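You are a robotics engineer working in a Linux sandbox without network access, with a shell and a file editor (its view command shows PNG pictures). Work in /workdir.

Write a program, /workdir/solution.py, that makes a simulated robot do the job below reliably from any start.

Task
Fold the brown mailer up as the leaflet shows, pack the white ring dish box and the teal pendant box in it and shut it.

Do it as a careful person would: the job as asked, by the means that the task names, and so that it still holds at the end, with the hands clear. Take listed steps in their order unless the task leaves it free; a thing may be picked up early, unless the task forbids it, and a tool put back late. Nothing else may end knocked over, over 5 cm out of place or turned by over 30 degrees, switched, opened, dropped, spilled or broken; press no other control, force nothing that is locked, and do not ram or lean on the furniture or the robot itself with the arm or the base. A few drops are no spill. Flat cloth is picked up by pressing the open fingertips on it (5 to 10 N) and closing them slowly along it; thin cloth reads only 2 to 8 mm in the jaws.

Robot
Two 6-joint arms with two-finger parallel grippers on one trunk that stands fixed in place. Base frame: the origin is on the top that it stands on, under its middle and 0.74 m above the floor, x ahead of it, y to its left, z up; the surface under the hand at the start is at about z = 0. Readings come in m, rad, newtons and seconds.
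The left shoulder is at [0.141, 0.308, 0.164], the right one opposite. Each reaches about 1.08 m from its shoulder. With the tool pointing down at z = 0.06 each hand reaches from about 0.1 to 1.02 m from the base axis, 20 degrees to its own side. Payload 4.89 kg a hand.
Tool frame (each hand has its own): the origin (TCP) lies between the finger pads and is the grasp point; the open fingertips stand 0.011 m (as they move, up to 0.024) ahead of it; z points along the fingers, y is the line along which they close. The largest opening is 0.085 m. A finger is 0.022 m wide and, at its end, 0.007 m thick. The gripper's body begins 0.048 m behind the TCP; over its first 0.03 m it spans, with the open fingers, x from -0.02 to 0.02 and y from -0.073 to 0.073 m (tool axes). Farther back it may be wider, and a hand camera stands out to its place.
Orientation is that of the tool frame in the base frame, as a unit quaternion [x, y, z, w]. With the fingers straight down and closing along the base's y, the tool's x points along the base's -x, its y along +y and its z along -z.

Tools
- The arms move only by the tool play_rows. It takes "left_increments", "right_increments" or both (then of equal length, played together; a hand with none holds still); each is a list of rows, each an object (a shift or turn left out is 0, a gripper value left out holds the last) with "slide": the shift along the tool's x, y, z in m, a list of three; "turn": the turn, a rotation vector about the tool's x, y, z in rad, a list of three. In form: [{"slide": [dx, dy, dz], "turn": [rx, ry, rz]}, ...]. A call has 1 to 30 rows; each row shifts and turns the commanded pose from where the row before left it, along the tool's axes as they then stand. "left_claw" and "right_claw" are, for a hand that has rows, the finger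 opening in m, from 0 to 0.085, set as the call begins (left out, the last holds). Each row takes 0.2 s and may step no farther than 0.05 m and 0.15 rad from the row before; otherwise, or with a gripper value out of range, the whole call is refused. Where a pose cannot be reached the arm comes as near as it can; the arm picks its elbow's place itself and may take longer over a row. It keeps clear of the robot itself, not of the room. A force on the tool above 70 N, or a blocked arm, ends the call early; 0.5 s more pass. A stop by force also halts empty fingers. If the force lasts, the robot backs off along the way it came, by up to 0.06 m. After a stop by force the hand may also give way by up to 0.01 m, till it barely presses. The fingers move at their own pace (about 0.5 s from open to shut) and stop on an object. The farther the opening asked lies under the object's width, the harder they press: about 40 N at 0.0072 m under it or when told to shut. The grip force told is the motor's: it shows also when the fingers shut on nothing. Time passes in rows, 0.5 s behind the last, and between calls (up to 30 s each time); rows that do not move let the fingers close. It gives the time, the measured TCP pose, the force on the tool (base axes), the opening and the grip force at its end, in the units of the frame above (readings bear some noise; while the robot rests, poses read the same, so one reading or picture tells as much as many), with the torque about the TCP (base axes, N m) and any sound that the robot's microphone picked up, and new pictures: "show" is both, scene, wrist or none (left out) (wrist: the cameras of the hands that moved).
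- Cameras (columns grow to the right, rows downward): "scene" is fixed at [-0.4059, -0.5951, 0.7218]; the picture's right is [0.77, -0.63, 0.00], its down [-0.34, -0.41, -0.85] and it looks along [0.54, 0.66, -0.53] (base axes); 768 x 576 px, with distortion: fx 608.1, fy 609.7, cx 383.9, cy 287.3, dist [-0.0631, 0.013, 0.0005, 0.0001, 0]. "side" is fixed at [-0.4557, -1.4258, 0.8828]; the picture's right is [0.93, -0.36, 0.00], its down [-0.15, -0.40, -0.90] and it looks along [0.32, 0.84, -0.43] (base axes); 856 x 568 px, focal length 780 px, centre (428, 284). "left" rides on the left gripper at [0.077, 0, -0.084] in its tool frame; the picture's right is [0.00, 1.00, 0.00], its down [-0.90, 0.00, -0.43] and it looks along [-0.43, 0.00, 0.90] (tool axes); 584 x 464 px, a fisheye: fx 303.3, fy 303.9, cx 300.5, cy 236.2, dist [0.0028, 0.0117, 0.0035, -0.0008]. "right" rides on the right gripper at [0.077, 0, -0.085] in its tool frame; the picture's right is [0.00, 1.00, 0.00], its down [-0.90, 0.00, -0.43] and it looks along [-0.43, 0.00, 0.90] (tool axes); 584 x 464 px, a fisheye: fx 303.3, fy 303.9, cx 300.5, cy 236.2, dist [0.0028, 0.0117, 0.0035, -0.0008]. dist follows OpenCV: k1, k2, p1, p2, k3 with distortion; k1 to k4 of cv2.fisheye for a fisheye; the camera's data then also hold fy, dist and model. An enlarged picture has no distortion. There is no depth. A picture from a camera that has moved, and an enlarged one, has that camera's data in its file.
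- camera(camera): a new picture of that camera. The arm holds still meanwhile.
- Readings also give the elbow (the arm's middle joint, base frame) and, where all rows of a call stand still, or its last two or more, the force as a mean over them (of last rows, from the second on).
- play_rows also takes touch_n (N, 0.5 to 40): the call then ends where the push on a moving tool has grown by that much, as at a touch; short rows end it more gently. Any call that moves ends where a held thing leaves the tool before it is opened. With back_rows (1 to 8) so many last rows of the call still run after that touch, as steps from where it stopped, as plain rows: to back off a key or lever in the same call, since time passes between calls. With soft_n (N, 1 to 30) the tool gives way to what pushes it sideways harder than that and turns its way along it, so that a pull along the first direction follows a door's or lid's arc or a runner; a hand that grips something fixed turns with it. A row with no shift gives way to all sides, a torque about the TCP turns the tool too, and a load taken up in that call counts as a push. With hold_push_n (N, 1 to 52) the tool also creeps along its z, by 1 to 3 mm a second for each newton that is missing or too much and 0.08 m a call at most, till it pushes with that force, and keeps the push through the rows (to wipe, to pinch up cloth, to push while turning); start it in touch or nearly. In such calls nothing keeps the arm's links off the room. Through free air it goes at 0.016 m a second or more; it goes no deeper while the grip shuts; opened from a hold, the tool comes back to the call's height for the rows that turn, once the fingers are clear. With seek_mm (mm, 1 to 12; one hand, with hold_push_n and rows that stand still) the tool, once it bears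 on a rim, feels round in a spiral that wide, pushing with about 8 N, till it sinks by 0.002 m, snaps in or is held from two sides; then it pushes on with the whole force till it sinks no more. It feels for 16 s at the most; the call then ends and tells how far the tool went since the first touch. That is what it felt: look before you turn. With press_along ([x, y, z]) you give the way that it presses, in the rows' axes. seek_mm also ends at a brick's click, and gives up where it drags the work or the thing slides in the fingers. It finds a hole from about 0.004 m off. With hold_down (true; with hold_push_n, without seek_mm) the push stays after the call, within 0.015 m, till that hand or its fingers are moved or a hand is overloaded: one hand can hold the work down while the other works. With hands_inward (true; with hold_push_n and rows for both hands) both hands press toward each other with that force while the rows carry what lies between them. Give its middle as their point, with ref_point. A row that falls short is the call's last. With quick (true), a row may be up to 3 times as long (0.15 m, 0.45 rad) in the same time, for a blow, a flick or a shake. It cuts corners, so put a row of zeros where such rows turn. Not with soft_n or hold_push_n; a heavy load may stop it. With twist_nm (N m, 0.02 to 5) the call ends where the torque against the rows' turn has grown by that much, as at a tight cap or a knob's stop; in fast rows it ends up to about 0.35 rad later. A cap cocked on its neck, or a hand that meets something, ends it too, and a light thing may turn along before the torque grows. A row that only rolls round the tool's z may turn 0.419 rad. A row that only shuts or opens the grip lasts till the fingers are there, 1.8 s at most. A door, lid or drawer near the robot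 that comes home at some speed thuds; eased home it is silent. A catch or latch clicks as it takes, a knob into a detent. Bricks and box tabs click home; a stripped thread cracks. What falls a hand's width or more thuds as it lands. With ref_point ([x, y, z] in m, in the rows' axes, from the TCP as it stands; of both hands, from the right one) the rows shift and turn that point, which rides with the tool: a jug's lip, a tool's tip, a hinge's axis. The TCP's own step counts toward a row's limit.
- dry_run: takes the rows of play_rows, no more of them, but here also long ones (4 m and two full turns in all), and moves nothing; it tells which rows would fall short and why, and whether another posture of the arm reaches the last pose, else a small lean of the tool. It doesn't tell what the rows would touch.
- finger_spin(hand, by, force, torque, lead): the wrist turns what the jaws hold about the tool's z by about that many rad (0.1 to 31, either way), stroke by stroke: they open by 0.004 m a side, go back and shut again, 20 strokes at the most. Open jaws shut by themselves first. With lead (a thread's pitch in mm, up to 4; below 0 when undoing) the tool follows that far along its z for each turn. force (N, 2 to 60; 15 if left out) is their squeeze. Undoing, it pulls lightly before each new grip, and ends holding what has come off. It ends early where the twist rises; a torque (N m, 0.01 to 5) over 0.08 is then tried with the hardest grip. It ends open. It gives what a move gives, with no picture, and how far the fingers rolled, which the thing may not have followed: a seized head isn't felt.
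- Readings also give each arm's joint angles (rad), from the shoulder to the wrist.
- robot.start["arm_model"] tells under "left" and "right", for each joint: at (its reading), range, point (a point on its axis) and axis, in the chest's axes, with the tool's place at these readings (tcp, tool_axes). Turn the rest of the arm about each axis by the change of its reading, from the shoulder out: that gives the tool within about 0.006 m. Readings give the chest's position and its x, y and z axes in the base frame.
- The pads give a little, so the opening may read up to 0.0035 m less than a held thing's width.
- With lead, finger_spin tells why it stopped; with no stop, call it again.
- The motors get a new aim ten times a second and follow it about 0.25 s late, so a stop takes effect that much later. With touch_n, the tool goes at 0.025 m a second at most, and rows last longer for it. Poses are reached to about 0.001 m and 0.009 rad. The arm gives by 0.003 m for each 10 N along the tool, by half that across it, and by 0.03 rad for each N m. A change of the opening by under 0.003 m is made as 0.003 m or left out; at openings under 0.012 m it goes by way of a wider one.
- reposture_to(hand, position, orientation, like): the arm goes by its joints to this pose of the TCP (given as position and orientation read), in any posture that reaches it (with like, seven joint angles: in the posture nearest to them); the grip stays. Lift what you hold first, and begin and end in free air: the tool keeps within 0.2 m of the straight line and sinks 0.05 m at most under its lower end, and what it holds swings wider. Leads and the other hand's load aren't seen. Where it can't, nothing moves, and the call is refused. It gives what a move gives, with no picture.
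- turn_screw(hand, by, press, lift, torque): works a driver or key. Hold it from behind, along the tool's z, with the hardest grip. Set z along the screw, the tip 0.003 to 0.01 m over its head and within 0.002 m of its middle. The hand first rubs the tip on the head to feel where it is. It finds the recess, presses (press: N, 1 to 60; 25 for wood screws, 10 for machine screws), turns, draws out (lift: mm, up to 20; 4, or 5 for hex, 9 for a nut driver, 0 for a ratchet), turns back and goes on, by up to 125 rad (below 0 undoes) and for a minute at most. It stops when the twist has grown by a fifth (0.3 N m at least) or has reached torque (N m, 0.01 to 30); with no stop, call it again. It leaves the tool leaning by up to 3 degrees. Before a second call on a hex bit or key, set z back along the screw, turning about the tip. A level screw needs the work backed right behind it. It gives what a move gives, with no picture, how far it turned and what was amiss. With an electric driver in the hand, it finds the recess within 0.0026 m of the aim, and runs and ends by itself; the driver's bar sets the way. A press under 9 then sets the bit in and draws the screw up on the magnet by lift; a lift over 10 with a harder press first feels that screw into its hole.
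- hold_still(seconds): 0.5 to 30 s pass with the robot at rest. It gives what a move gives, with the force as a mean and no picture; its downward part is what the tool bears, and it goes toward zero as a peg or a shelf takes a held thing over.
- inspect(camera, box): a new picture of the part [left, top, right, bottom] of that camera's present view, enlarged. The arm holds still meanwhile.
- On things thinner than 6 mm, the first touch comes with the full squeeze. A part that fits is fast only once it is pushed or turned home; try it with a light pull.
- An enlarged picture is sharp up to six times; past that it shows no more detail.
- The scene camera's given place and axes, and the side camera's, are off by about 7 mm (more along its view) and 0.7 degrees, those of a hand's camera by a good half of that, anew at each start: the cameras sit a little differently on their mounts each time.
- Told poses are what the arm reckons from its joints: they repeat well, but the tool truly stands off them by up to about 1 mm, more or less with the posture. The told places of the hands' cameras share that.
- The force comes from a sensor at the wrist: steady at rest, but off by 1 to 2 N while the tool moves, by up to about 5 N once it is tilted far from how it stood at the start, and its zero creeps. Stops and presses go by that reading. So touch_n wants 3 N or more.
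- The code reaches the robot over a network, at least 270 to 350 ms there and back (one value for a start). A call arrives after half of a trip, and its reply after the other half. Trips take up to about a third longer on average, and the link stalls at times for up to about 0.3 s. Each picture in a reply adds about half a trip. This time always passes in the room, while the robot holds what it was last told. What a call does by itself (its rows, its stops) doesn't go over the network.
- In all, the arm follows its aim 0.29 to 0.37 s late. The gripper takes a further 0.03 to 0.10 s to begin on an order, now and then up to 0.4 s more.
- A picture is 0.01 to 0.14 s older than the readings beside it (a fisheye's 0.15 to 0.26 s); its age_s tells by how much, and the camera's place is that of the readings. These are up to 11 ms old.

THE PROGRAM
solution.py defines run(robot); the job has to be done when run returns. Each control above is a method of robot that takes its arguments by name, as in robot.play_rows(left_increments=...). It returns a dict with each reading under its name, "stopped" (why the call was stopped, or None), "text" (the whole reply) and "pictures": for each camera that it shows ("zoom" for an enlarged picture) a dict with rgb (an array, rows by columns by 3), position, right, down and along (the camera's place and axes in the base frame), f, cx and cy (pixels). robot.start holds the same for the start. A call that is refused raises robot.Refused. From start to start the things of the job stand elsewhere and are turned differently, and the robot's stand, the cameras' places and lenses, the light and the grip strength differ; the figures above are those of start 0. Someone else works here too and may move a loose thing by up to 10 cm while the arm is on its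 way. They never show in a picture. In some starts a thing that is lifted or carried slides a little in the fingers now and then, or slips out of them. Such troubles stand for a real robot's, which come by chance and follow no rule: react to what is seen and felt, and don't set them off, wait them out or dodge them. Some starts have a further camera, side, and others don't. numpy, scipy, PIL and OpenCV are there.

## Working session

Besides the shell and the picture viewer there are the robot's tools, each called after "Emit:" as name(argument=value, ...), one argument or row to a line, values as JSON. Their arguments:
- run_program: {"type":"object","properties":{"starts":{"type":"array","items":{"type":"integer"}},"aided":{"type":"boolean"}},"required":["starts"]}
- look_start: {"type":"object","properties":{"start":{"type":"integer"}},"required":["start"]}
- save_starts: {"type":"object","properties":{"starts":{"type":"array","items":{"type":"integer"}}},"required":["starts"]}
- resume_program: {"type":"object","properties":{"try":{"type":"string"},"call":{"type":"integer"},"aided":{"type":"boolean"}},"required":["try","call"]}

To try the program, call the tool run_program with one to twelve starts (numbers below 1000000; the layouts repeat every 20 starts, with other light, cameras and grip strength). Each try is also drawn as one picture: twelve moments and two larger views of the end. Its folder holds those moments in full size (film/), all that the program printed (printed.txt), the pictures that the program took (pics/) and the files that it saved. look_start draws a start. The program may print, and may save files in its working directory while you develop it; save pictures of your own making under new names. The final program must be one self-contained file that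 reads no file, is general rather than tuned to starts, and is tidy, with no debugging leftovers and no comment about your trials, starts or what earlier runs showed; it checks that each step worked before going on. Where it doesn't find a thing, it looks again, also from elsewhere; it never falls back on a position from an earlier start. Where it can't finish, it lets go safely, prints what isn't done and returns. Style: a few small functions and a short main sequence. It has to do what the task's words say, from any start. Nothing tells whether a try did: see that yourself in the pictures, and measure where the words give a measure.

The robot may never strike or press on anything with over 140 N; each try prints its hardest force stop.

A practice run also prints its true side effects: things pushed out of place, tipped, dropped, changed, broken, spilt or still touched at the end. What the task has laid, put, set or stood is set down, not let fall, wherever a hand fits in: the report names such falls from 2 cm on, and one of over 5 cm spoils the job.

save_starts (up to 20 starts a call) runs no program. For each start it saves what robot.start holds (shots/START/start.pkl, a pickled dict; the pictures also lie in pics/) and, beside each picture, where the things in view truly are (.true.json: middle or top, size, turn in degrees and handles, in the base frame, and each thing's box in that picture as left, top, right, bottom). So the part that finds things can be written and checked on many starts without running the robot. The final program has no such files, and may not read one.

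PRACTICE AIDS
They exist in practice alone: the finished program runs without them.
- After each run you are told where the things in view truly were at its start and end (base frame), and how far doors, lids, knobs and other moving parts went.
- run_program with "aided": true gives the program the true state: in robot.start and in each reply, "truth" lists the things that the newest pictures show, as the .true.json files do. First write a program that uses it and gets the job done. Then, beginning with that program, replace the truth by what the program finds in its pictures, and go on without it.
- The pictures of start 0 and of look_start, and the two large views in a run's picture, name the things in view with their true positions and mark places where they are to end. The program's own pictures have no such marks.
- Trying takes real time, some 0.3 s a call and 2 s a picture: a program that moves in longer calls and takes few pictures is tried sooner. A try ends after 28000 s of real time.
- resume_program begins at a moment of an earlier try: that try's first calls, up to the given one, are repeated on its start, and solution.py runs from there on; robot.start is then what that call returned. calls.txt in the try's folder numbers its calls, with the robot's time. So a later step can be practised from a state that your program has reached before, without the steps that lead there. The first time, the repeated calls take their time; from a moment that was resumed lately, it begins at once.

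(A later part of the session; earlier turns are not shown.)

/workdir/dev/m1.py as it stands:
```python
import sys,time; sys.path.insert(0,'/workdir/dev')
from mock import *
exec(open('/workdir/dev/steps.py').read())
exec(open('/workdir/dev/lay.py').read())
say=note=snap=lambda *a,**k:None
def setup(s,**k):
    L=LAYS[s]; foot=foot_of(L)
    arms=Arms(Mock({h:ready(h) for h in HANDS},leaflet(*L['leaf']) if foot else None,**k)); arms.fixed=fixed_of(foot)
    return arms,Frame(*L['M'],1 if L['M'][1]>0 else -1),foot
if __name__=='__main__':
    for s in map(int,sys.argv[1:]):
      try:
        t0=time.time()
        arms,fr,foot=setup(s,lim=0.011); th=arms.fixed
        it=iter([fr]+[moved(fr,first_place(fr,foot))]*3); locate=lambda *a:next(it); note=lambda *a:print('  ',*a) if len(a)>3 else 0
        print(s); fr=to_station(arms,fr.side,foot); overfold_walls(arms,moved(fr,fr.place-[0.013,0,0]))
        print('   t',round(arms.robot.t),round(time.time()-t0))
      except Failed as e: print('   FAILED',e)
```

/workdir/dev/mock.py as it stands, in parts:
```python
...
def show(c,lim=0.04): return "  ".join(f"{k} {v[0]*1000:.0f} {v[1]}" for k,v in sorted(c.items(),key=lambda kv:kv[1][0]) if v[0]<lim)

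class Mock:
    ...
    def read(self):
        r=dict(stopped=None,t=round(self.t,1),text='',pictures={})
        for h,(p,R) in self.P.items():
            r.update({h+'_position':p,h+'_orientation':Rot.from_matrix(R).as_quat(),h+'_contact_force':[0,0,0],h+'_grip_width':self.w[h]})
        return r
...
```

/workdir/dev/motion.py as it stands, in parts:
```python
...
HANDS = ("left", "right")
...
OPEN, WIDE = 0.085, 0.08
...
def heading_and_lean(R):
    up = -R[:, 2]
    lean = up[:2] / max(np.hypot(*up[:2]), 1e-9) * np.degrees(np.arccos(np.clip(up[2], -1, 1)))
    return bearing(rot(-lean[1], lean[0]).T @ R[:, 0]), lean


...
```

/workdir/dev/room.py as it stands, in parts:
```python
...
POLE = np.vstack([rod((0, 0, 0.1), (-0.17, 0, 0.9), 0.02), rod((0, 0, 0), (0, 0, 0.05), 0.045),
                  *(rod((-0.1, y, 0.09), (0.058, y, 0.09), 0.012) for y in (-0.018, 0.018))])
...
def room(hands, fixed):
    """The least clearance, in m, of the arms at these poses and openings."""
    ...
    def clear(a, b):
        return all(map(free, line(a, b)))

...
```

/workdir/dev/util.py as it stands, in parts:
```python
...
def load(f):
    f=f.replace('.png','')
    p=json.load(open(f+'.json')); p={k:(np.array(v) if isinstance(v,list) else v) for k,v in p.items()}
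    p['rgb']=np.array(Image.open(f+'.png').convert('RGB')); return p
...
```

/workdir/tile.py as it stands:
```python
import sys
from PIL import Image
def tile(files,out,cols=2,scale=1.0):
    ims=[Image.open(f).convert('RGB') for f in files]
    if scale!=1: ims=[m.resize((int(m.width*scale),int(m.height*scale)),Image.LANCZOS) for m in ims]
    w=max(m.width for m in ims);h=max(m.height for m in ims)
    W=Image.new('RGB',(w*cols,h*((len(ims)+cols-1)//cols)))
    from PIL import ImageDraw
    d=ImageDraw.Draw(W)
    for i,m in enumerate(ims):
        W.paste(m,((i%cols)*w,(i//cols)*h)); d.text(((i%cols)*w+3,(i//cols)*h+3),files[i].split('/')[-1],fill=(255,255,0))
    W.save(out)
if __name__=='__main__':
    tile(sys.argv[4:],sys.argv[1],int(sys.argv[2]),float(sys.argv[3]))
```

Emit:
run_program(
  starts=[0,1,5,7,10,12,13,14,15,19],
  aided=true,
)

```text
start 0: the program ran to its end; ended at 49 s after 15 calls; force stops 0; side effects: none; picture: runs/039_start0/film.png
truly, at the start (base frame, m): brown mailer middle [0.001, 0.211, 0.002], turned -82.0 degrees; white ring dish box middle [0.228, -0.122, 0.01], turned 6.0 degrees; brown mailer inside top [0.005, 0.211, 0.003], turned -82.0 degrees; teal pendant box middle [0.301, -0.309, 0.009], turned -127.0 degrees; mailer leaflet middle [0.381, 0.18, 0.133], turned -90.0 degrees; brown mailer right lid wing middle [0.179, 0.135, 0.002], turned to 0.0 degrees (shut 90.0, open 0.0)
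truly, at the end (base frame, m): brown mailer middle [0.001, 0.211, 0.002], turned -82.0 degrees; white ring dish box middle [0.228, -0.122, 0.01], turned 6.0 degrees; brown mailer inside top [0.005, 0.211, 0.003], turned -82.0 degrees; teal pendant box middle [0.301, -0.309, 0.009], turned -127.0 degrees; brown mailer right lid wing middle [0.179, 0.135, 0.002], turned to 0.0 degrees (shut 90.0, open 0.0); brown mailer right back ear middle [0.097, 0.115, 0.002], turned to 0.0 degrees (shut 90.0, open 0.0); mailer leaflet middle [0.381, 0.18, 0.133], turned -90.0 degrees; brown mailer lid middle [0.165, 0.234, 0.002], turned to -0.0 degrees (shut 90.0, open 0.0); brown mailer right outer wall middle [0.017, 0.092, 0.002], turned to -0.0 degrees (shut 90.0, open 0.0); brown mailer right wall top middle [0.022, 0.058, 0.002], turned to 0.0 degrees (shut 90.0, open 0.0); brown mailer back wall middle [0.084, 0.222, 0.002], turned to -0.0 degrees (shut 90.0, open 0.0); brown mailer right inner wall middle [0.027, 0.025, 0.002], turned to 0.0 degrees (shut 90.0, open 0.0); brown mailer tuck flap middle [0.242, 0.245, 0.002], turned to -0.0 degrees (shut 90.0, open 0.0); brown mailer right front ear middle [-0.065, 0.092, 0.002], turned to -0.0 degrees (shut 90.0, open 0.0); brown mailer left lid wing middle [0.151, 0.333, 0.002], turned to 0.0 degrees (shut 90.0, open 0.0); brown mailer left back ear middle [0.067, 0.329, 0.002], turned to 0.0 degrees (shut 90.0, open 0.0)
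truly, parts that move: brown mailer right lid wing turns from 90 (shut) to 0 (open) degrees: 0 at the start, 0 to 0 on the way, 0 at the end; brown mailer tuck flap turns from 90 (shut) to 0 (open) degrees: -0 at the start, -0 to -0 on the way, -0 at the end; brown mailer lid turns from 90 (shut) to 0 (open) degrees: -0 at the start, -0 to -0 on the way, -0 at the end; brown mailer left lid wing turns from 90 (shut) to 0 (open) degrees: 0 at the start, 0 to 0 on the way, 0 at the end; brown mailer right back ear turns from 90 (shut) to 0 (open) degrees: 0 at the start, 0 to 0 on the way, 0 at the end; brown mailer back wall turns from 90 (shut) to 0 (open) degrees: -0 at the start, -0 to -0 on the way, -0 at the end; brown mailer right outer wall turns from 90 (shut) to 0 (open) degrees: -0 at the start, -0 to -0 on the way, -0 at the end; brown mailer right wall top turns from 90 (shut) to 0 (open) degrees: 0 at the start, 0 to 0 on the way, 0 at the end
FAILED right hand out of reach, approached as far as the arm can: row 25 (row 25: the arm would meet the other arm; short by 0.017 m and 0.035 rad)

start 1: the program ran to its end; ended at 46 s after 15 calls; force stops 0; side effects: parcel leaflet is still touched; picture: runs/039_start1/film.png
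truly, at the start (base frame, m): brown mailer middle [0.107, 0.17, 0.002], turned -126.0 degrees; white ring dish box middle [0.221, -0.137, 0.01], turned -73.0 degrees; brown mailer inside top [0.111, 0.168, 0.003], turned -126.0 degrees; teal pendant box middle [0.042, -0.185, 0.009], turned 106.0 degrees; mailer leaflet middle [0.462, 0.022, 0.133], turned -95.0 degrees; brown mailer tuck flap middle [0.304, 0.027, 0.002], turned to -0.0 degrees (shut 90.0, open 0.0); brown mailer left inner wall middle [0.218, 0.322, 0.002], turned to 0.0 degrees (shut 90.0, open 0.0)
truly, at the end (base frame, m): brown mailer middle [-0.181, 0.266, 0.001], turned -100.0 degrees; white ring dish box middle [0.221, -0.137, 0.01], turned -73.0 degrees; brown mailer inside top [-0.177, 0.265, 0.003], turned -100.0 degrees; teal pendant box middle [0.042, -0.185, 0.009], turned 106.0 degrees; mailer leaflet middle [0.219, 0.239, 0.133], turned -117.0 degrees; brown mailer tuck flap middle [0.059, 0.225, 0.002], turned to -0.0 degrees (shut 90.0, open 0.0); brown mailer right lid wing middle [-0.034, 0.14, 0.002], turned to 0.1 degrees (shut 90.0, open 0.0); brown mailer lid middle [-0.018, 0.238, 0.002], turned to -0.1 degrees (shut 90.0, open 0.0); brown mailer left lid wing middle [-0.001, 0.337, 0.002], turned to 0.1 degrees (shut 90.0, open 0.0); brown mailer right back ear middle [-0.118, 0.146, 0.002], turned to 0.1 degrees (shut 90.0, open 0.0); brown mailer back wall middle [-0.098, 0.252, 0.002], turned to -0.4 degrees (shut 90.0, open 0.0); brown mailer left back ear middle [-0.082, 0.359, 0.002], turned to 0.0 degrees (shut 90.0, open 0.0)
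truly, parts that move: brown mailer tuck flap turns from 90 (shut) to 0 (open) degrees: -0 at the start, -0 to -0 on the way, -0 at the end; brown mailer left inner wall turns from 90 (shut) to 0 (open) degrees: 0 at the start, 0 to 0 on the way, 0 at the end; brown mailer left lid wing turns from 90 (shut) to 0 (open) degrees: 0 at the start, 0 to 0.1 on the way, 0.1 at the end; brown mailer left back ear turns from 90 (shut) to 0 (open) degrees: 0 at the start, 0 to 0 on the way, 0 at the end; brown mailer left wall top turns from 90 (shut) to 0 (open) degrees: 0 at the start, 0 to 0 on the way, 0 at the end; brown mailer left outer wall turns from 90 (shut) to 0 (open) degrees: -0 at the start, -0 to -0 on the way, -0 at the end; brown mailer back wall turns from 90 (shut) to 0 (open) degrees: -0 at the start, -0.4 to -0 on the way, -0.4 at the end; brown mailer lid turns from 90 (shut) to 0 (open) degrees: -0 at the start, -0.1 to -0 on the way, -0.1 at the end
FAILED right hand out of reach, approached as far as the arm can: row 26 (row 26: the arm would meet the other arm; short by 0.024 m and 0.035 rad)

start 5: the program ran to its end; ended at 47 s after 15 calls; force stops 0; side effects: none; picture: runs/039_start5/film.png
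truly, at the start (base frame, m): brown mailer middle [0.113, 0.191, 0.002], turned -111.0 degrees; white ring dish box middle [0.218, -0.168, 0.01], turned -153.0 degrees; brown mailer inside top [0.117, 0.19, 0.003], turned -111.0 degrees; teal pendant box middle [0.179, -0.281, 0.009], turned -60.0 degrees; mailer leaflet middle [0.508, 0.22, 0.133], turned -99.0 degrees; brown mailer left lid wing middle [0.304, 0.225, 0.002], turned to 0.0 degrees (shut 90.0, open 0.0); brown mailer tuck flap middle [0.341, 0.104, 0.002], turned to -0.0 degrees (shut 90.0, open 0.0)
truly, at the end (base frame, m): brown mailer middle [0.113, 0.191, 0.002], turned -111.0 degrees; white ring dish box middle [0.218, -0.168, 0.01], turned -153.0 degrees; brown mailer inside top [0.117, 0.19, 0.003], turned -111.0 degrees; teal pendant box middle [0.179, -0.281, 0.009], turned -60.0 degrees; brown mailer back wall middle [0.191, 0.161, 0.002], turned to -0.0 degrees (shut 90.0, open 0.0); brown mailer lid middle [0.268, 0.132, 0.002], turned to -0.0 degrees (shut 90.0, open 0.0); brown mailer right back ear middle [0.151, 0.061, 0.002], turned to 0.0 degrees (shut 90.0, open 0.0); brown mailer left back ear middle [0.229, 0.263, 0.002], turned to 0.0 degrees (shut 90.0, open 0.0); brown mailer right lid wing middle [0.232, 0.039, 0.002], turned to 0.0 degrees (shut 90.0, open 0.0); brown mailer left lid wing middle [0.304, 0.225, 0.002], turned to 0.0 degrees (shut 90.0, open 0.0); brown mailer tuck flap middle [0.341, 0.104, 0.002], turned to -0.0 degrees (shut 90.0, open 0.0); brown mailer right outer wall middle [0.071, 0.079, 0.002], turned to -0.0 degrees (shut 90.0, open 0.0); brown mailer left outer wall middle [0.156, 0.303, 0.002], turned to -0.0 degrees (shut 90.0, open 0.0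); brown mailer right wall top middle [0.058, 0.047, 0.002], turned to 0.0 degrees (shut 90.0, open 0.0); brown mailer front wall middle [0.036, 0.221, 0.002], turned to 0.0 degrees (shut 90.0, open 0.0); brown mailer left wall top middle [0.168, 0.335, 0.002], turned to 0.0 degrees (shut 90.0, open 0.0)
truly, parts that move: brown mailer left lid wing turns from 90 (shut) to 0 (open) degrees: 0 at the start, 0 to 0 on the way, 0 at the end; brown mailer tuck flap turns from 90 (shut) to 0 (open) degrees: -0 at the start, -0 to -0 on the way, -0 at the end; brown mailer left back ear turns from 90 (shut) to 0 (open) degrees: 0 at the start, 0 to 0 on the way, 0 at the end; brown mailer lid turns from 90 (shut) to 0 (open) degrees: -0 at the start, -0 to -0 on the way, -0 at the end; brown mailer left inner wall turns from 90 (shut) to 0 (open) degrees: 0 at the start, 0 to 0 on the way, 0 at the end; brown mailer left wall top turns from 90 (shut) to 0 (open) degrees: 0 at the start, 0 to 0 on the way, 0 at the end; brown mailer left outer wall turns from 90 (shut) to 0 (open) degrees: -0 at the start, -0 to -0 on the way, -0 at the end; brown mailer back wall turns from 90 (shut) to 0 (open) degrees: -0 at the start, -0 to -0 on the way, -0 at the end
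FAILED right hand out of reach, approached as far as the arm can: row 26 (row 26: the arm would meet the other arm; short by 0.031 m and 0.052 rad)

start 7: the program ran to its end; ended at 27 s after 8 calls; force stops 0; side effects: none; picture: runs/039_start7/film.png
truly, at the start (base frame, m): brown mailer middle [0.147, -0.157, 0.002], turned 90.0 degrees; white ring dish box middle [0.065, 0.104, 0.012], turned -21.0 degrees; brown mailer inside top [0.143, -0.157, 0.003], turned 90.0 degrees; teal pendant box middle [0.217, 0.274, 0.009], turned 43.0 degrees; brown mailer left front ear middle [0.228, -0.265, 0.002], turned to -0.0 degrees (shut 90.0, open 0.0); brown mailer front wall middle [0.23, -0.157, 0.002], turned to -0.0 degrees (shut 90.0, open 0.0)
truly, at the end (base frame, m): brown mailer middle [0.147, -0.157, 0.002], turned 90.0 degrees; white ring dish box middle [0.065, 0.104, 0.012], turned -21.0 degrees; brown mailer inside top [0.143, -0.157, 0.003], turned 90.0 degrees; teal pendant box middle [0.217, 0.274, 0.009], turned 43.0 degrees; brown mailer front wall middle [0.23, -0.157, 0.002], turned to -0.0 degrees (shut 90.0, open 0.0); brown mailer right front ear middle [0.229, -0.049, 0.002], turned to -0.0 degrees (shut 90.0, open 0.0); brown mailer right outer wall middle [0.147, -0.037, 0.002], turned to -0.0 degrees (shut 90.0, open 0.0); brown mailer back wall middle [0.063, -0.156, 0.002], turned to 0.0 degrees (shut 90.0, open 0.0); brown mailer right wall top middle [0.147, -0.003, 0.002], turned to -0.0 degrees (shut 90.0, open 0.0); brown mailer right back ear middle [0.065, -0.048, 0.002], turned to 0.0 degrees (shut 90.0, open 0.0); brown mailer left front ear middle [0.228, -0.265, 0.002], turned to -0.0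 degrees (shut 90.0, open 0.0); brown mailer right inner wall middle [0.147, 0.031, 0.002], turned to 0.0 degrees (shut 90.0, open 0.0); brown mailer left outer wall middle [0.146, -0.276, 0.002], turned to -0.0 degrees (shut 90.0, open 0.0); brown mailer left back ear middle [0.064, -0.264, 0.002], turned to 0.0 degrees (shut 90.0, open 0.0); brown mailer left wall top middle [0.146, -0.311, 0.002], turned to -0.0 degrees (shut 90.0, open 0.0); brown mailer lid middle [-0.019, -0.156, 0.002], turned to -0.0 degrees (shut 90.0, open 0.0)
truly, parts that move: brown mailer left front ear turns from 90 (shut) to 0 (open) degrees: -0 at the start, -0 to -0 on the way, -0 at the end; brown mailer front wall turns from 90 (shut) to 0 (open) degrees: -0 at the start, -0 to -0 on the way, -0 at the end; brown mailer left wall top turns from 90 (shut) to 0 (open) degrees: -0 at the start, -0 to -0 on the way, -0 at the end; brown mailer left outer wall turns from 90 (shut) to 0 (open) degrees: -0 at the start, -0 to -0 on the way, -0 at the end; brown mailer left inner wall turns from 90 (shut) to 0 (open) degrees: -0 at the start, -0 to -0 on the way, -0 at the end; brown mailer right outer wall turns from 90 (shut) to 0 (open) degrees: -0 at the start, -0 to -0 on the way, -0 at the end; brown mailer right inner wall turns from 90 (shut) to 0 (open) degrees: 0 at the start, 0 to 0 on the way, 0 at the end; brown mailer right front ear turns from 90 (shut) to 0 (open) degrees: -0 at the start, -0 to -0 on the way, -0 at the end
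FAILED left hand out of reach, approached as far as the arm can: row 14 (row 14: the arm would meet the other arm; short by 0.022 m and 0.105 rad)

start 10: the program ran to its end; ended at 57 s after 21 calls; force stops 0; side effects: none; picture: runs/039_start10/film.png
truly, at the start (base frame, m): brown mailer middle [0.255, -0.167, 0.002], turned 125.0 degrees; white ring dish box middle [0.219, 0.303, 0.01], turned -162.0 degrees; brown mailer inside top [0.252, -0.169, 0.003], turned 125.0 degrees; teal pendant box middle [0.053, 0.253, 0.009], turned -48.0 degrees; brown mailer left front ear middle [0.384, -0.209, 0.002], turned to -0.0 degrees (shut 90.0, open 0.0); brown mailer left inner wall middle [0.361, -0.321, 0.002], turned to 0.0 degrees (shut 90.0, open 0.0); brown mailer left wall top middle [0.342, -0.293, 0.002], turned to 0.0 degrees (shut 90.0, open 0.0); brown mailer left outer wall middle [0.323, -0.265, 0.002], turned to -0.0 degrees (shut 90.0, open 0.0); brown mailer front wall middle [0.324, -0.12, 0.002], turned to 0.0 degrees (shut 90.0, open 0.0)
truly, at the end (base frame, m): brown mailer middle [0.255, -0.167, 0.002], turned 125.0 degrees; white ring dish box middle [0.219, 0.303, 0.01], turned -162.0 degrees; brown mailer inside top [0.252, -0.169, 0.003], turned 125.0 degrees; teal pendant box middle [0.053, 0.253, 0.009], turned -48.0 degrees; brown mailer back wall middle [0.186, -0.214, 0.002], turned to -0.0 degrees (shut 90.0, open 0.0); brown mailer front wall middle [0.324, -0.12, 0.002], turned to 0.0 degrees (shut 90.0, open 0.0); brown mailer left outer wall middle [0.323, -0.265, 0.002], turned to -0.0 degrees (shut 90.0, open 0.0); brown mailer right outer wall middle [0.187, -0.068, 0.002], turned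 to -0.0 degrees (shut 90.0, open 0.0); brown mailer left back ear middle [0.249, -0.302, 0.002], turned to 0.0 degrees (shut 90.0, open 0.0); brown mailer right back ear middle [0.126, -0.124, 0.002], turned to 0.0 degrees (shut 90.0, open 0.0); brown mailer left front ear middle [0.384, -0.209, 0.002], turned to -0.0 degrees (shut 90.0, open 0.0); brown mailer right front ear middle [0.262, -0.031, 0.002], turned to -0.0 degrees (shut 90.0, open 0.0); brown mailer left wall top middle [0.342, -0.293, 0.002], turned to 0.0 degrees (shut 90.0, open 0.0); brown mailer right wall top middle [0.168, -0.04, 0.002], turned to 0.0 degrees (shut 90.0, open 0.0); brown mailer lid middle [0.119, -0.26, 0.002], turned to -0.0 degrees (shut 90.0, open 0.0); brown mailer left inner wall middle [0.361, -0.321, 0.002], turned to 0.0 degrees (shut 90.0, open 0.0)
truly, parts that move: brown mailer left front ear turns from 90 (shut) to 0 (open) degrees: -0 at the start, -0 to -0 on the way, -0 at the end; brown mailer left inner wall turns from 90 (shut) to 0 (open) degrees: 0 at the start, 0 to 0 on the way, 0 at the end; brown mailer left wall top turns from 90 (shut) to 0 (open) degrees: 0 at the start, 0 to 0 on the way, 0 at the end; brown mailer left outer wall turns from 90 (shut) to 0 (open) degrees: -0 at the start, -0 to -0 on the way, -0 at the end; brown mailer front wall turns from 90 (shut) to 0 (open) degrees: 0 at the start, 0 to 0 on the way, 0 at the end; brown mailer left back ear turns from 90 (shut) to 0 (open) degrees: 0 at the start, 0 to 0 on the way, 0 at the end; brown mailer left lid wing turns from 90 (shut) to 0 (open) degrees: 0 at the start, 0 to 0 on the way, 0 at the end; brown mailer back wall turns from 90 (shut) to 0 (open) degrees: -0 at the start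, -0 to -0 on the way, -0 at the end

start 12: the program ran to its end; ended at 49 s after 15 calls; force stops 0; side effects: none; picture: runs/039_start12/film.png
truly, at the start (base frame, m): brown mailer middle [0.055, 0.204, 0.002], turned -58.0 degrees; white ring dish box middle [0.253, -0.147, 0.01], turned 117.0 degrees; brown mailer inside top [0.058, 0.206, 0.003], turned -58.0 degrees; teal pendant box middle [0.017, -0.192, 0.009], turned -16.0 degrees; mailer leaflet middle [0.441, 0.072, 0.133], turned -86.0 degrees; brown mailer right lid wing middle [0.248, 0.208, 0.002], turned to 0.0 degrees (shut 90.0, open 0.0); brown mailer right back ear middle [0.182, 0.156, 0.002], turned to 0.0 degrees (shut 90.0, open 0.0); brown mailer right inner wall middle [0.155, 0.045, 0.002], turned to 0.0 degrees (shut 90.0, open 0.0); brown mailer right wall top middle [0.137, 0.074, 0.002], turned to 0.0 degrees (shut 90.0, open 0.0); brown mailer right outer wall middle [0.118, 0.103, 0.002], turned to -0.0 degrees (shut 90.0, open 0.0); brown mailer tuck flap middle [0.262, 0.334, 0.002], turned to -0.0 degrees (shut 90.0, open 0.0); brown mailer lid middle [0.195, 0.292, 0.002], turned to -0.0 degrees (shut 90.0, open 0.0); brown mailer back wall middle [0.126, 0.249, 0.002], turned to -0.0 degrees (shut 90.0, open 0.0); brown mailer right front ear middle [0.043, 0.069, 0.002], turned to -0.0 degrees (shut 90.0, open 0.0)
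truly, at the end (base frame, m): brown mailer middle [0.055, 0.204, 0.002], turned -58.0 degrees; white ring dish box middle [0.253, -0.147, 0.01], turned 117.0 degrees; brown mailer inside top [0.058, 0.206, 0.003], turned -58.0 degrees; teal pendant box middle [0.017, -0.192, 0.009], turned -16.0 degrees; brown mailer right back ear middle [0.182, 0.156, 0.002], turned to 0.0 degrees (shut 90.0, open 0.0); brown mailer right wall top middle [0.137, 0.074, 0.002], turned to 0.0 degrees (shut 90.0, open 0.0); brown mailer right inner wall middle [0.155, 0.045, 0.002], turned to 0.0 degrees (shut 90.0, open 0.0); brown mailer right outer wall middle [0.118, 0.103, 0.002], turned to -0.0 degrees (shut 90.0, open 0.0); brown mailer right lid wing middle [0.248, 0.208, 0.002], turned to 0.0 degrees (shut 90.0, open 0.0); mailer leaflet middle [0.441, 0.072, 0.133], turned -86.0 degrees; brown mailer back wall middle [0.126, 0.249, 0.002], turned to -0.0 degrees (shut 90.0, open 0.0); brown mailer right front ear middle [0.043, 0.069, 0.002], turned to -0.0 degrees (shut 90.0, open 0.0); brown mailer lid middle [0.195, 0.292, 0.002], turned to -0.0 degrees (shut 90.0, open 0.0); brown mailer front wall middle [-0.015, 0.16, 0.002], turned to 0.0 degrees (shut 90.0, open 0.0); brown mailer tuck flap middle [0.262, 0.334, 0.002], turned to -0.0 degrees (shut 90.0, open 0.0); brown mailer left back ear middle [0.067, 0.339, 0.002], turned to 0.0 degrees (shut 90.0, open 0.0)
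truly, parts that move: brown mailer right lid wing turns from 90 (shut) to 0 (open) degrees: 0 at the start, 0 to 0 on the way, 0 at the end; brown mailer right back ear turns from 90 (shut) to 0 (open) degrees: 0 at the start, 0 to 0 on the way, 0 at the end; brown mailer right inner wall turns from 90 (shut) to 0 (open) degrees: 0 at the start, 0 to 0 on the way, 0 at the end; brown mailer right wall top turns from 90 (shut) to 0 (open) degrees: 0 at the start, 0 to 0 on the way, 0 at the end; brown mailer right outer wall turns from 90 (shut) to 0 (open) degrees: -0 at the start, -0 to -0 on the way, -0 at the end; brown mailer tuck flap turns from 90 (shut) to 0 (open) degrees: -0 at the start, -0 to -0 on the way, -0 at the end; brown mailer lid turns from 90 (shut) to 0 (open) degrees: -0 at the start, -0 to -0 on the way, -0 at the end; brown mailer back wall turns from 90 (shut) to 0 (open) degrees: -0 at the start, -0 to -0 on the way, -0 at the end
FAILED right hand out of reach, approached as far as the arm can: row 25 (row 25: the arm would meet the other arm; short by 0.019 m and 0.052 rad)

start 13: the program ran to its end; ended at 27 s after 8 calls; force stops 0; side effects: none; picture: runs/039_start13/film.png
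truly, at the start (base frame, m): brown mailer middle [0.174, -0.248, 0.002], turned 63.0 degrees; white ring dish box middle [0.001, 0.235, 0.01], turned -6.0 degrees; brown mailer inside top [0.171, -0.246, 0.003], turned 63.0 degrees; teal pendant box middle [0.287, 0.221, 0.009], turned 100.0 degrees; brown mailer front wall middle [0.248, -0.286, 0.002], turned to 0.0 degrees (shut 90.0, open 0.0); brown mailer right front ear middle [0.297, -0.189, 0.002], turned to -0.0 degrees (shut 90.0, open 0.0); brown mailer left front ear middle [0.198, -0.381, 0.002], turned to -0.0 degrees (shut 90.0, open 0.0)
truly, at the end (base frame, m): brown mailer middle [0.174, -0.248, 0.002], turned 63.0 degrees; white ring dish box middle [0.001, 0.235, 0.01], turned -6.0 degrees; brown mailer inside top [0.171, -0.246, 0.003], turned 63.0 degrees; teal pendant box middle [0.287, 0.221, 0.009], turned 100.0 degrees; brown mailer right outer wall middle [0.229, -0.141, 0.002], turned to -0.0 degrees (shut 90.0, open 0.0); brown mailer right wall top middle [0.244, -0.111, 0.002], turned to 0.0 degrees (shut 90.0, open 0.0); brown mailer right front ear middle [0.297, -0.189, 0.002], turned to -0.0 degrees (shut 90.0, open 0.0); brown mailer right back ear middle [0.151, -0.114, 0.002], turned to 0.0 degrees (shut 90.0, open 0.0); brown mailer right inner wall middle [0.26, -0.081, 0.002], turned to 0.0 degrees (shut 90.0, open 0.0); brown mailer front wall middle [0.248, -0.286, 0.002], turned to 0.0 degrees (shut 90.0, open 0.0); brown mailer back wall middle [0.1, -0.21, 0.002], turned to -0.0 degrees (shut 90.0, open 0.0); brown mailer right lid wing middle [0.072, -0.084, 0.002], turned to 0.0 degrees (shut 90.0, open 0.0); brown mailer lid middle [0.027, -0.173, 0.002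], turned to -0.0 degrees (shut 90.0, open 0.0); brown mailer left outer wall middle [0.12, -0.354, 0.002], turned to -0.0 degrees (shut 90.0, open 0.0); brown mailer left front ear middle [0.198, -0.381, 0.002], turned to -0.0 degrees (shut 90.0, open 0.0); brown mailer left back ear middle [0.052, -0.307, 0.002], turned to 0.0 degrees (shut 90.0, open 0.0)
truly, parts that move: brown mailer front wall turns from 90 (shut) to 0 (open) degrees: 0 at the start, 0 to 0 on the way, 0 at the end; brown mailer right front ear turns from 90 (shut) to 0 (open) degrees: -0 at the start, -0 to -0 on the way, -0 at the end; brown mailer left front ear turns from 90 (shut) to 0 (open) degrees: -0 at the start, -0 to -0 on the way, -0 at the end; brown mailer right outer wall turns from 90 (shut) to 0 (open) degrees: -0 at the start, -0 to -0 on the way, -0 at the end; brown mailer right wall top turns from 90 (shut) to 0 (open) degrees: 0 at the start, 0 to 0 on the way, 0 at the end; brown mailer right inner wall turns from 90 (shut) to 0 (open) degrees: 0 at the start, 0 to 0 on the way, 0 at the end; brown mailer right back ear turns from 90 (shut) to 0 (open) degrees: 0 at the start, 0 to 0 on the way, 0 at the end; brown mailer right lid wing turns from 90 (shut) to 0 (open) degrees: 0 at the start, 0 to 0 on the way, 0 at the end
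FAILED left hand out of reach, approached as far as the arm can: row 14 (row 14: the arm would meet the other arm; short by 0.027 m and 0.122 rad)

start 14: the program ran to its end; ended at 47 s after 15 calls; force stops 0; side effects: none; picture: runs/039_start14/film.png
truly, at the start (base frame, m): brown mailer middle [0.047, 0.175, 0.002], turned -95.0 degrees; white ring dish box middle [0.083, -0.263, 0.01], turned -2.0 degrees; brown mailer inside top [0.051, 0.174, 0.003], turned -95.0 degrees; teal pendant box middle [0.161, -0.094, 0.009], turned -26.0 degrees; mailer leaflet middle [0.416, 0.256, 0.133], turned -75.0 degrees; brown mailer tuck flap middle [0.29, 0.153, 0.002], turned to -0.0 degrees (shut 90.0, open 0.0); brown mailer right lid wing middle [0.203, 0.061, 0.002], turned to 0.0 degrees (shut 90.0, open 0.0); brown mailer lid middle [0.212, 0.16, 0.002], turned to -0.0 degrees (shut 90.0, open 0.0)
truly, at the end (base frame, m): brown mailer middle [0.047, 0.175, 0.002], turned -95.0 degrees; white ring dish box middle [0.083, -0.263, 0.01], turned -2.0 degrees; brown mailer inside top [0.051, 0.174, 0.003], turned -95.0 degrees; teal pendant box middle [0.161, -0.094, 0.009], turned -26.0 degrees; brown mailer right lid wing middle [0.203, 0.061, 0.002], turned to 0.0 degrees (shut 90.0, open 0.0); brown mailer right back ear middle [0.12, 0.06, 0.002], turned to 0.0 degrees (shut 90.0, open 0.0); brown mailer lid middle [0.212, 0.16, 0.002], turned to -0.0 degrees (shut 90.0, open 0.0); brown mailer back wall middle [0.131, 0.167, 0.002], turned to -0.0 degrees (shut 90.0, open 0.0); brown mailer tuck flap middle [0.29, 0.153, 0.002], turned to -0.0 degrees (shut 90.0, open 0.0); brown mailer right outer wall middle [0.037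, 0.056, 0.002], turned to -0.0 degrees (shut 90.0, open 0.0); brown mailer right wall top middle [0.034, 0.022, 0.002], turned to 0.0 degrees (shut 90.0, open 0.0); brown mailer left lid wing middle [0.221, 0.259, 0.002], turned to 0.0 degrees (shut 90.0, open 0.0); brown mailer left back ear middle [0.139, 0.275, 0.002], turned to 0.0 degrees (shut 90.0, open 0.0); brown mailer right inner wall middle [0.031, -0.012, 0.002], turned to 0.0 degrees (shut 90.0, open 0.0); brown mailer right front ear middle [-0.044, 0.075, 0.002], turned to -0.0 degrees (shut 90.0, open 0.0); mailer leaflet middle [0.416, 0.256, 0.133], turned -75.0 degrees
truly, parts that move: brown mailer tuck flap turns from 90 (shut) to 0 (open) degrees: -0 at the start, -0 to -0 on the way, -0 at the end; brown mailer right lid wing turns from 90 (shut) to 0 (open) degrees: 0 at the start, 0 to 0 on the way, 0 at the end; brown mailer lid turns from 90 (shut) to 0 (open) degrees: -0 at the start, -0 to -0 on the way, -0 at the end; brown mailer left lid wing turns from 90 (shut) to 0 (open) degrees: 0 at the start, 0 to 0 on the way, 0 at the end; brown mailer left back ear turns from 90 (shut) to 0 (open) degrees: 0 at the start, 0 to 0 on the way, 0 at the end; brown mailer back wall turns from 90 (shut) to 0 (open) degrees: -0 at the start, -0 to -0 on the way, -0 at the end; brown mailer right back ear turns from 90 (shut) to 0 (open) degrees: 0 at the start, 0 to 0 on the way, 0 at the end; brown mailer right outer wall turns from 90 (shut) to 0 (open) degrees: -0 at the start, -0 to -0 on the way, -0 at the end
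FAILED right hand out of reach, approached as far as the arm can: row 25 (row 25: the arm would meet the other arm; short by 0.01 m and 0.017 rad)

start 15: the program ran to its end; ended at 27 s after 8 calls; force stops 0; side effects: none; picture: runs/039_start15/film.png
truly, at the start (base frame, m): brown mailer middle [0.099, -0.203, 0.002], turned -121.0 degrees; white ring dish box middle [0.153, -0.697, 0.01], turned -24.0 degrees; brown mailer inside top [0.102, -0.205, 0.003], turned -121.0 degrees; teal pendant box middle [0.295, -0.612, 0.009], turned -174.0 degrees; mailer leaflet middle [0.454, -0.239, 0.133], turned -86.0 degrees; brown mailer left lid wing middle [0.292, -0.201, 0.002], turned to 0.0 degrees (shut 90.0, open 0.0); brown mailer left back ear middle [0.224, -0.152, 0.002], turned to 0.0 degrees (shut 90.0, open 0.0); brown mailer left inner wall middle [0.194, -0.042, 0.002], turned to 0.0 degrees (shut 90.0, open 0.0); brown mailer left wall top middle [0.177, -0.071, 0.002], turned to 0.0 degrees (shut 90.0, open 0.0); brown mailer left outer wall middle [0.159, -0.1, 0.002], turned to -0.0 degrees (shut 90.0, open 0.0); brown mailer tuck flap middle [0.308, -0.327, 0.002], turned to -0.0 degrees (shut 90.0, open 0.0); brown mailer lid middle [0.241, -0.287, 0.002], turned to -0.0 degrees (shut 90.0, open 0.0)
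truly, at the end (base frame, m): brown mailer middle [0.099, -0.203, 0.002], turned -121.0 degrees; white ring dish box middle [0.153, -0.697, 0.01], turned -24.0 degrees; brown mailer inside top [0.102, -0.205, 0.003], turned -121.0 degrees; teal pendant box middle [0.295, -0.612, 0.009], turned -174.0 degrees; brown mailer left outer wall middle [0.159, -0.1, 0.002], turned to -0.0 degrees (shut 90.0, open 0.0); brown mailer left wall top middle [0.177, -0.071, 0.002], turned to 0.0 degrees (shut 90.0, open 0.0); brown mailer left back ear middle [0.224, -0.152, 0.002], turned to 0.0 degrees (shut 90.0, open 0.0); brown mailer left inner wall middle [0.194, -0.042, 0.002], turned to 0.0 degrees (shut 90.0, open 0.0); brown mailer left front ear middle [0.083, -0.068, 0.002], turned to -0.0 degrees (shut 90.0, open 0.0); brown mailer back wall middle [0.171, -0.246, 0.002], turned to -0.0 degrees (shut 90.0, open 0.0); brown mailer left lid wing middle [0.292, -0.201, 0.002], turned to 0.0 degrees (shut 90.0, open 0.0); brown mailer front wall middle [0.027, -0.161, 0.002], turned to 0.0 degrees (shut 90.0, open 0.0); brown mailer lid middle [0.241, -0.287, 0.002], turned to -0.0 degrees (shut 90.0, open 0.0); mailer leaflet middle [0.454, -0.239, 0.133], turned -86.0 degrees; brown mailer right back ear middle [0.114, -0.338, 0.002], turned to 0.0 degrees (shut 90.0, open 0.0); brown mailer right outer wall middle [0.038, -0.306, 0.002], turned to -0.0 degrees (shut 90.0, open 0.0)
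truly, parts that move: brown mailer left lid wing turns from 90 (shut) to 0 (open) degrees: 0 at the start, 0 to 0 on the way, 0 at the end; brown mailer left back ear turns from 90 (shut) to 0 (open) degrees: 0 at the start, 0 to 0 on the way, 0 at the end; brown mailer left inner wall turns from 90 (shut) to 0 (open) degrees: 0 at the start, 0 to 0 on the way, 0 at the end; brown mailer left wall top turns from 90 (shut) to 0 (open) degrees: 0 at the start, 0 to 0 on the way, 0 at the end; brown mailer left outer wall turns from 90 (shut) to 0 (open) degrees: -0 at the start, -0 to -0 on the way, -0 at the end; brown mailer tuck flap turns from 90 (shut) to 0 (open) degrees: -0 at the start, -0 to -0 on the way, -0 at the end; brown mailer lid turns from 90 (shut) to 0 (open) degrees: -0 at the start, -0 to -0 on the way, -0 at the end; brown mailer right lid wing turns from 90 (shut) to 0 (open) degrees: 0 at the start, 0 to 0 on the way, 0 at the end
FAILED left hand out of reach, approached as far as the arm can: row 12 (row 12: the arm would meet the other arm; short by 0.027 m and 0.122 rad)

start 19: the program ran to its end; ended at 47 s after 15 calls; force stops 0; side effects: none; picture: runs/039_start19/film.png
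truly, at the start (base frame, m): brown mailer middle [0.109, 0.189, 0.002], turned -107.0 degrees; white ring dish box middle [0.34, -0.127, 0.01], turned -95.0 degrees; brown mailer inside top [0.113, 0.188, 0.003], turned -107.0 degrees; teal pendant box middle [0.284, -0.259, 0.009], turned 1.0 degrees; mailer leaflet middle [0.52, 0.223, 0.133], turned -77.0 degrees; brown mailer tuck flap middle [0.342, 0.118, 0.002], turned to -0.0 degrees (shut 90.0, open 0.0); brown mailer left lid wing middle [0.296, 0.236, 0.002], turned to 0.0 degrees (shut 90.0, open 0.0); brown mailer right lid wing middle [0.239, 0.046, 0.002], turned to 0.0 degrees (shut 90.0, open 0.0)
truly, at the end (base frame, m): brown mailer middle [0.109, 0.189, 0.002], turned -107.0 degrees; white ring dish box middle [0.34, -0.127, 0.01], turned -95.0 degrees; brown mailer inside top [0.113, 0.188, 0.003], turned -107.0 degrees; teal pendant box middle [0.284, -0.259, 0.009], turned 1.0 degrees; brown mailer back wall middle [0.189, 0.165, 0.002], turned to -0.0 degrees (shut 90.0, open 0.0); brown mailer lid middle [0.267, 0.141, 0.002], turned to -0.0 degrees (shut 90.0, open 0.0); brown mailer right back ear middle [0.156, 0.062, 0.002], turned to 0.0 degrees (shut 90.0, open 0.0); brown mailer right lid wing middle [0.239, 0.046, 0.002], turned to 0.0 degrees (shut 90.0, open 0.0); brown mailer left back ear middle [0.219, 0.269, 0.002], turned to 0.0 degrees (shut 90.0, open 0.0); brown mailer left lid wing middle [0.296, 0.236, 0.002], turned to 0.0 degrees (shut 90.0, open 0.0); brown mailer tuck flap middle [0.342, 0.118, 0.002], turned to -0.0 degrees (shut 90.0, open 0.0); brown mailer right outer wall middle [0.074, 0.075, 0.002], turned to -0.0 degrees (shut 90.0, open 0.0); brown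 mailer left outer wall middle [0.144, 0.303, 0.002], turned to -0.0 degrees (shut 90.0, open 0.0); brown mailer right wall top middle [0.064, 0.042, 0.002], turned to 0.0 degrees (shut 90.0, open 0.0); brown mailer front wall middle [0.03, 0.213, 0.002], turned to 0.0 degrees (shut 90.0, open 0.0); brown mailer left wall top middle [0.154, 0.336, 0.002], turned to 0.0 degrees (shut 90.0, open 0.0)
truly, parts that move: brown mailer tuck flap turns from 90 (shut) to 0 (open) degrees: -0 at the start, -0 to -0 on the way, -0 at the end; brown mailer left lid wing turns from 90 (shut) to 0 (open) degrees: 0 at the start, 0 to 0 on the way, 0 at the end; brown mailer right lid wing turns from 90 (shut) to 0 (open) degrees: 0 at the start, 0 to 0 on the way, 0 at the end; brown mailer left back ear turns from 90 (shut) to 0 (open) degrees: 0 at the start, 0 to 0 on the way, 0 at the end; brown mailer lid turns from 90 (shut) to 0 (open) degrees: -0 at the start, -0 to -0 on the way, -0 at the end; brown mailer left inner wall turns from 90 (shut) to 0 (open) degrees: 0 at the start, 0 to 0 on the way, 0 at the end; brown mailer left wall top turns from 90 (shut) to 0 (open) degrees: 0 at the start, 0 to 0 on the way, 0 at the end; brown mailer back wall turns from 90 (shut) to 0 (open) degrees: -0 at the start, -0 to -0 on the way, -0 at the end
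FAILED right hand out of reach, approached as far as the arm can: row 26 (row 26: the arm would meet the other arm; short by 0.033 m and 0.052 rad)
```

```bash
cd /workdir; ls runs/039_start0/pics/*.png | tr '\n' ' '; python3 tile.py tmp/a.png 4 0.65 $(ls runs/039_start0/pics/*.png | grep -v 000_ | head -10)  $(ls runs/039_start0/pics/*.png | grep -v 000_ | tail -12 | sed -n '1~2p')
```

```text
runs/039_start0/pics/000_left.png runs/039_start0/pics/000_right.png runs/039_start0/pics/000_scene.png runs/039_start0/pics/000_side.png runs/039_start0/pics/002_left.png runs/039_start0/pics/002_right.png runs/039_start0/pics/004_left.png runs/039_start0/pics/004_right.png runs/039_start0/pics/005_left.png runs/039_start0/pics/005_right.png runs/039_start0/pics/007_left.png runs/039_start0/pics/007_right.png runs/039_start0/pics/008_left.png runs/039_start0/pics/008_right.png runs/039_start0/pics/011_left.png runs/039_start0/pics/013_left.png runs/039_start0/pics/014_left.png runs/039_start0/pics/015_left.png runs/039_start0/pics/016_left.png runs/039_start0/pics/018_left.png runs/039_start0/pics/021_right.png 
```

```bash
cd /workdir && cat > /tmp/m.py <<'E'
import sys; sys.path.insert(0,'/workdir/dev')
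from m1 import *
for s in (0,1,5,7,12,13,14,15,19):
    log=pickle.load(open(f'/workdir/runs/039_start{s}/log.pkl','rb')); r=log[max(log)]['r']
    P={h:(np.array(r[h+'_position']),Rot.from_quat(r[h+'_orientation']).as_matrix()) for h in HANDS}
    print(s,[(P[h][0],np.round(heading_and_lean(P[h][1])[0])) for h in HANDS], round(room({h:(P[h],OPEN) for h in HANDS},POLE+[5,0,0,0]),3), show(clear(P,{h:OPEN for h in HANDS}),0.06))
log=pickle.load(open(f'/workdir/runs/039_start1/log.pkl','rb'))
exec(open('/workdir/dev/dbg.py').read().split('class Spy')[0])
for n,l in log.items():
    r=l['r']; print(n,r['left_position'],r['right_position'],r['left_contact_force'],r['right_contact_force'],[t['centre'] for t in r.get('truth') or [] if 'leaflet' in t['name'] or t['name']=='brown mailer'])
E
python3 /tmp/m.py
```

```text
0 [(array([0.38, 0.62, 0.36]), np.float64(180.0)), (array([0.16 , 0.096, 0.258]), np.float64(-89.0))] 0.031 arms 30 elbow/cyl
1 [(array([0.38 , 0.62 , 0.359]), np.float64(-180.0)), (array([0.201, 0.132, 0.228]), np.float64(-73.0))] 0.054 arms 57 elbow/cyl
5 [(array([0.38 , 0.619, 0.36 ]), np.float64(180.0)), (array([0.205, 0.154, 0.214]), np.float64(-69.0))] 0.036 arms 45 upper/back
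7 [(array([ 0.177, -0.121,  0.218]), np.float64(74.0)), (array([ 0.381, -0.621,  0.36 ]), np.float64(-180.0))] 0.043 arms 46 cyl/elbow
12 [(array([0.379, 0.62 , 0.359]), np.float64(-180.0)), (array([0.204, 0.113, 0.226]), np.float64(-84.0))] 0.045 arms 45 elbow/cyl
13 [(array([ 0.223, -0.177,  0.23 ]), np.float64(81.0)), (array([ 0.381, -0.62 ,  0.36 ]), np.float64(180.0))] 0.031 arms 35 back/upper
14 [(array([0.38 , 0.62 , 0.358]), np.float64(-180.0)), (array([0.172, 0.103, 0.222]), np.float64(-81.0))] 0.042 arms 41 elbow/cyl
15 [(array([ 0.185, -0.12 ,  0.241]), np.float64(91.0)), (array([ 0.379, -0.621,  0.359]), np.float64(180.0))] 0.045 arms 43 cyl/elbow
19 [(array([0.38 , 0.62 , 0.361]), np.float64(-180.0)), (array([0.205, 0.151, 0.214]), np.float64(-70.0))] 0.038 arms 47 upper/back
1 [0.4921, 0.4261, 0.3798] [0.5517, -0.0994, 0.3798] [-0.2, 0.1, -0.4] [-0.6, 0.7, -1.0] [[0.107, 0.17, 0.002], [0.462, 0.022, 0.133]]
2 [0.3803, 0.6203, 0.3602] [0.3796, -0.619, 0.3597] [-0.4, -0.4, 0.2] [0.5, 0.5, 0.0] [[0.107, 0.17, 0.002]]
3 [0.3007, 0.7204, 0.3602] [0.2996, -0.7192, 0.3594] [0.0, -0.2, 0.0] [0.8, 0.0, -0.6] [[0.107, 0.17, 0.002]]
4 [0.3997, 0.3, 0.36] [0.3991, -0.2993, 0.3596] [-0.1, -0.1, 0.2] [0.6, 0.3, -1.8] [[0.107, 0.17, 0.002], [0.462, 0.022, 0.133]]
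5 [0.1691, 0.1206, 0.3604] [0.1695, -0.1198, 0.3595] [0.0, -0.2, 0.3] [0.5, 0.2, -0.6] [[0.107, 0.17, 0.002]]
6 [0.3002, 0.1497, 0.3601] [0.3001, -0.1492, 0.3589] [-0.2, -0.4, 0.2] [-0.1, 0.4, -0.4] [[0.107, 0.17, 0.002], [0.462, 0.022, 0.133]]
7 [0.2998, 0.1502, 0.3602] [0.38, -0.6196, 0.3599] [-0.3, -0.6, 0.2] [0.9, 0.8, 0.0] [[0.107, 0.17, 0.002], [0.462, 0.022, 0.133]]
8 [0.1065, 0.1709, 0.2006] [0.3801, -0.6195, 0.3598] [-0.1, -0.4, 0.5] [1.0, 0.8, -0.2] [[0.107, 0.17, 0.002]]
9 [0.107, 0.1698, 0.0991] [0.3801, -0.6196, 0.3598] [-0.2, -0.2, 0.2] [1.1, 0.4, -0.2] [[0.107, 0.17, 0.002]]
10 [0.1072, 0.1699, 0.2006] [0.3801, -0.6196, 0.3598] [-0.2, 0.0, 0.1] [0.6, 1.1, -0.1] [[0.107, 0.17, 0.002]]
11 [0.3798, 0.6201, 0.3588] [0.3802, -0.6195, 0.3598] [0.0, -0.6, 0.4] [1.0, 0.7, 0.0] [[0.107, 0.17, 0.002]]
12 [0.3795, 0.6198, 0.3593] [0.2008, 0.132, 0.2275] [0.0, -0.6, 0.1] [24.7, -37.0, 33.3] [[-0.181, 0.266, 0.001], [0.219, 0.239, 0.133]]
```

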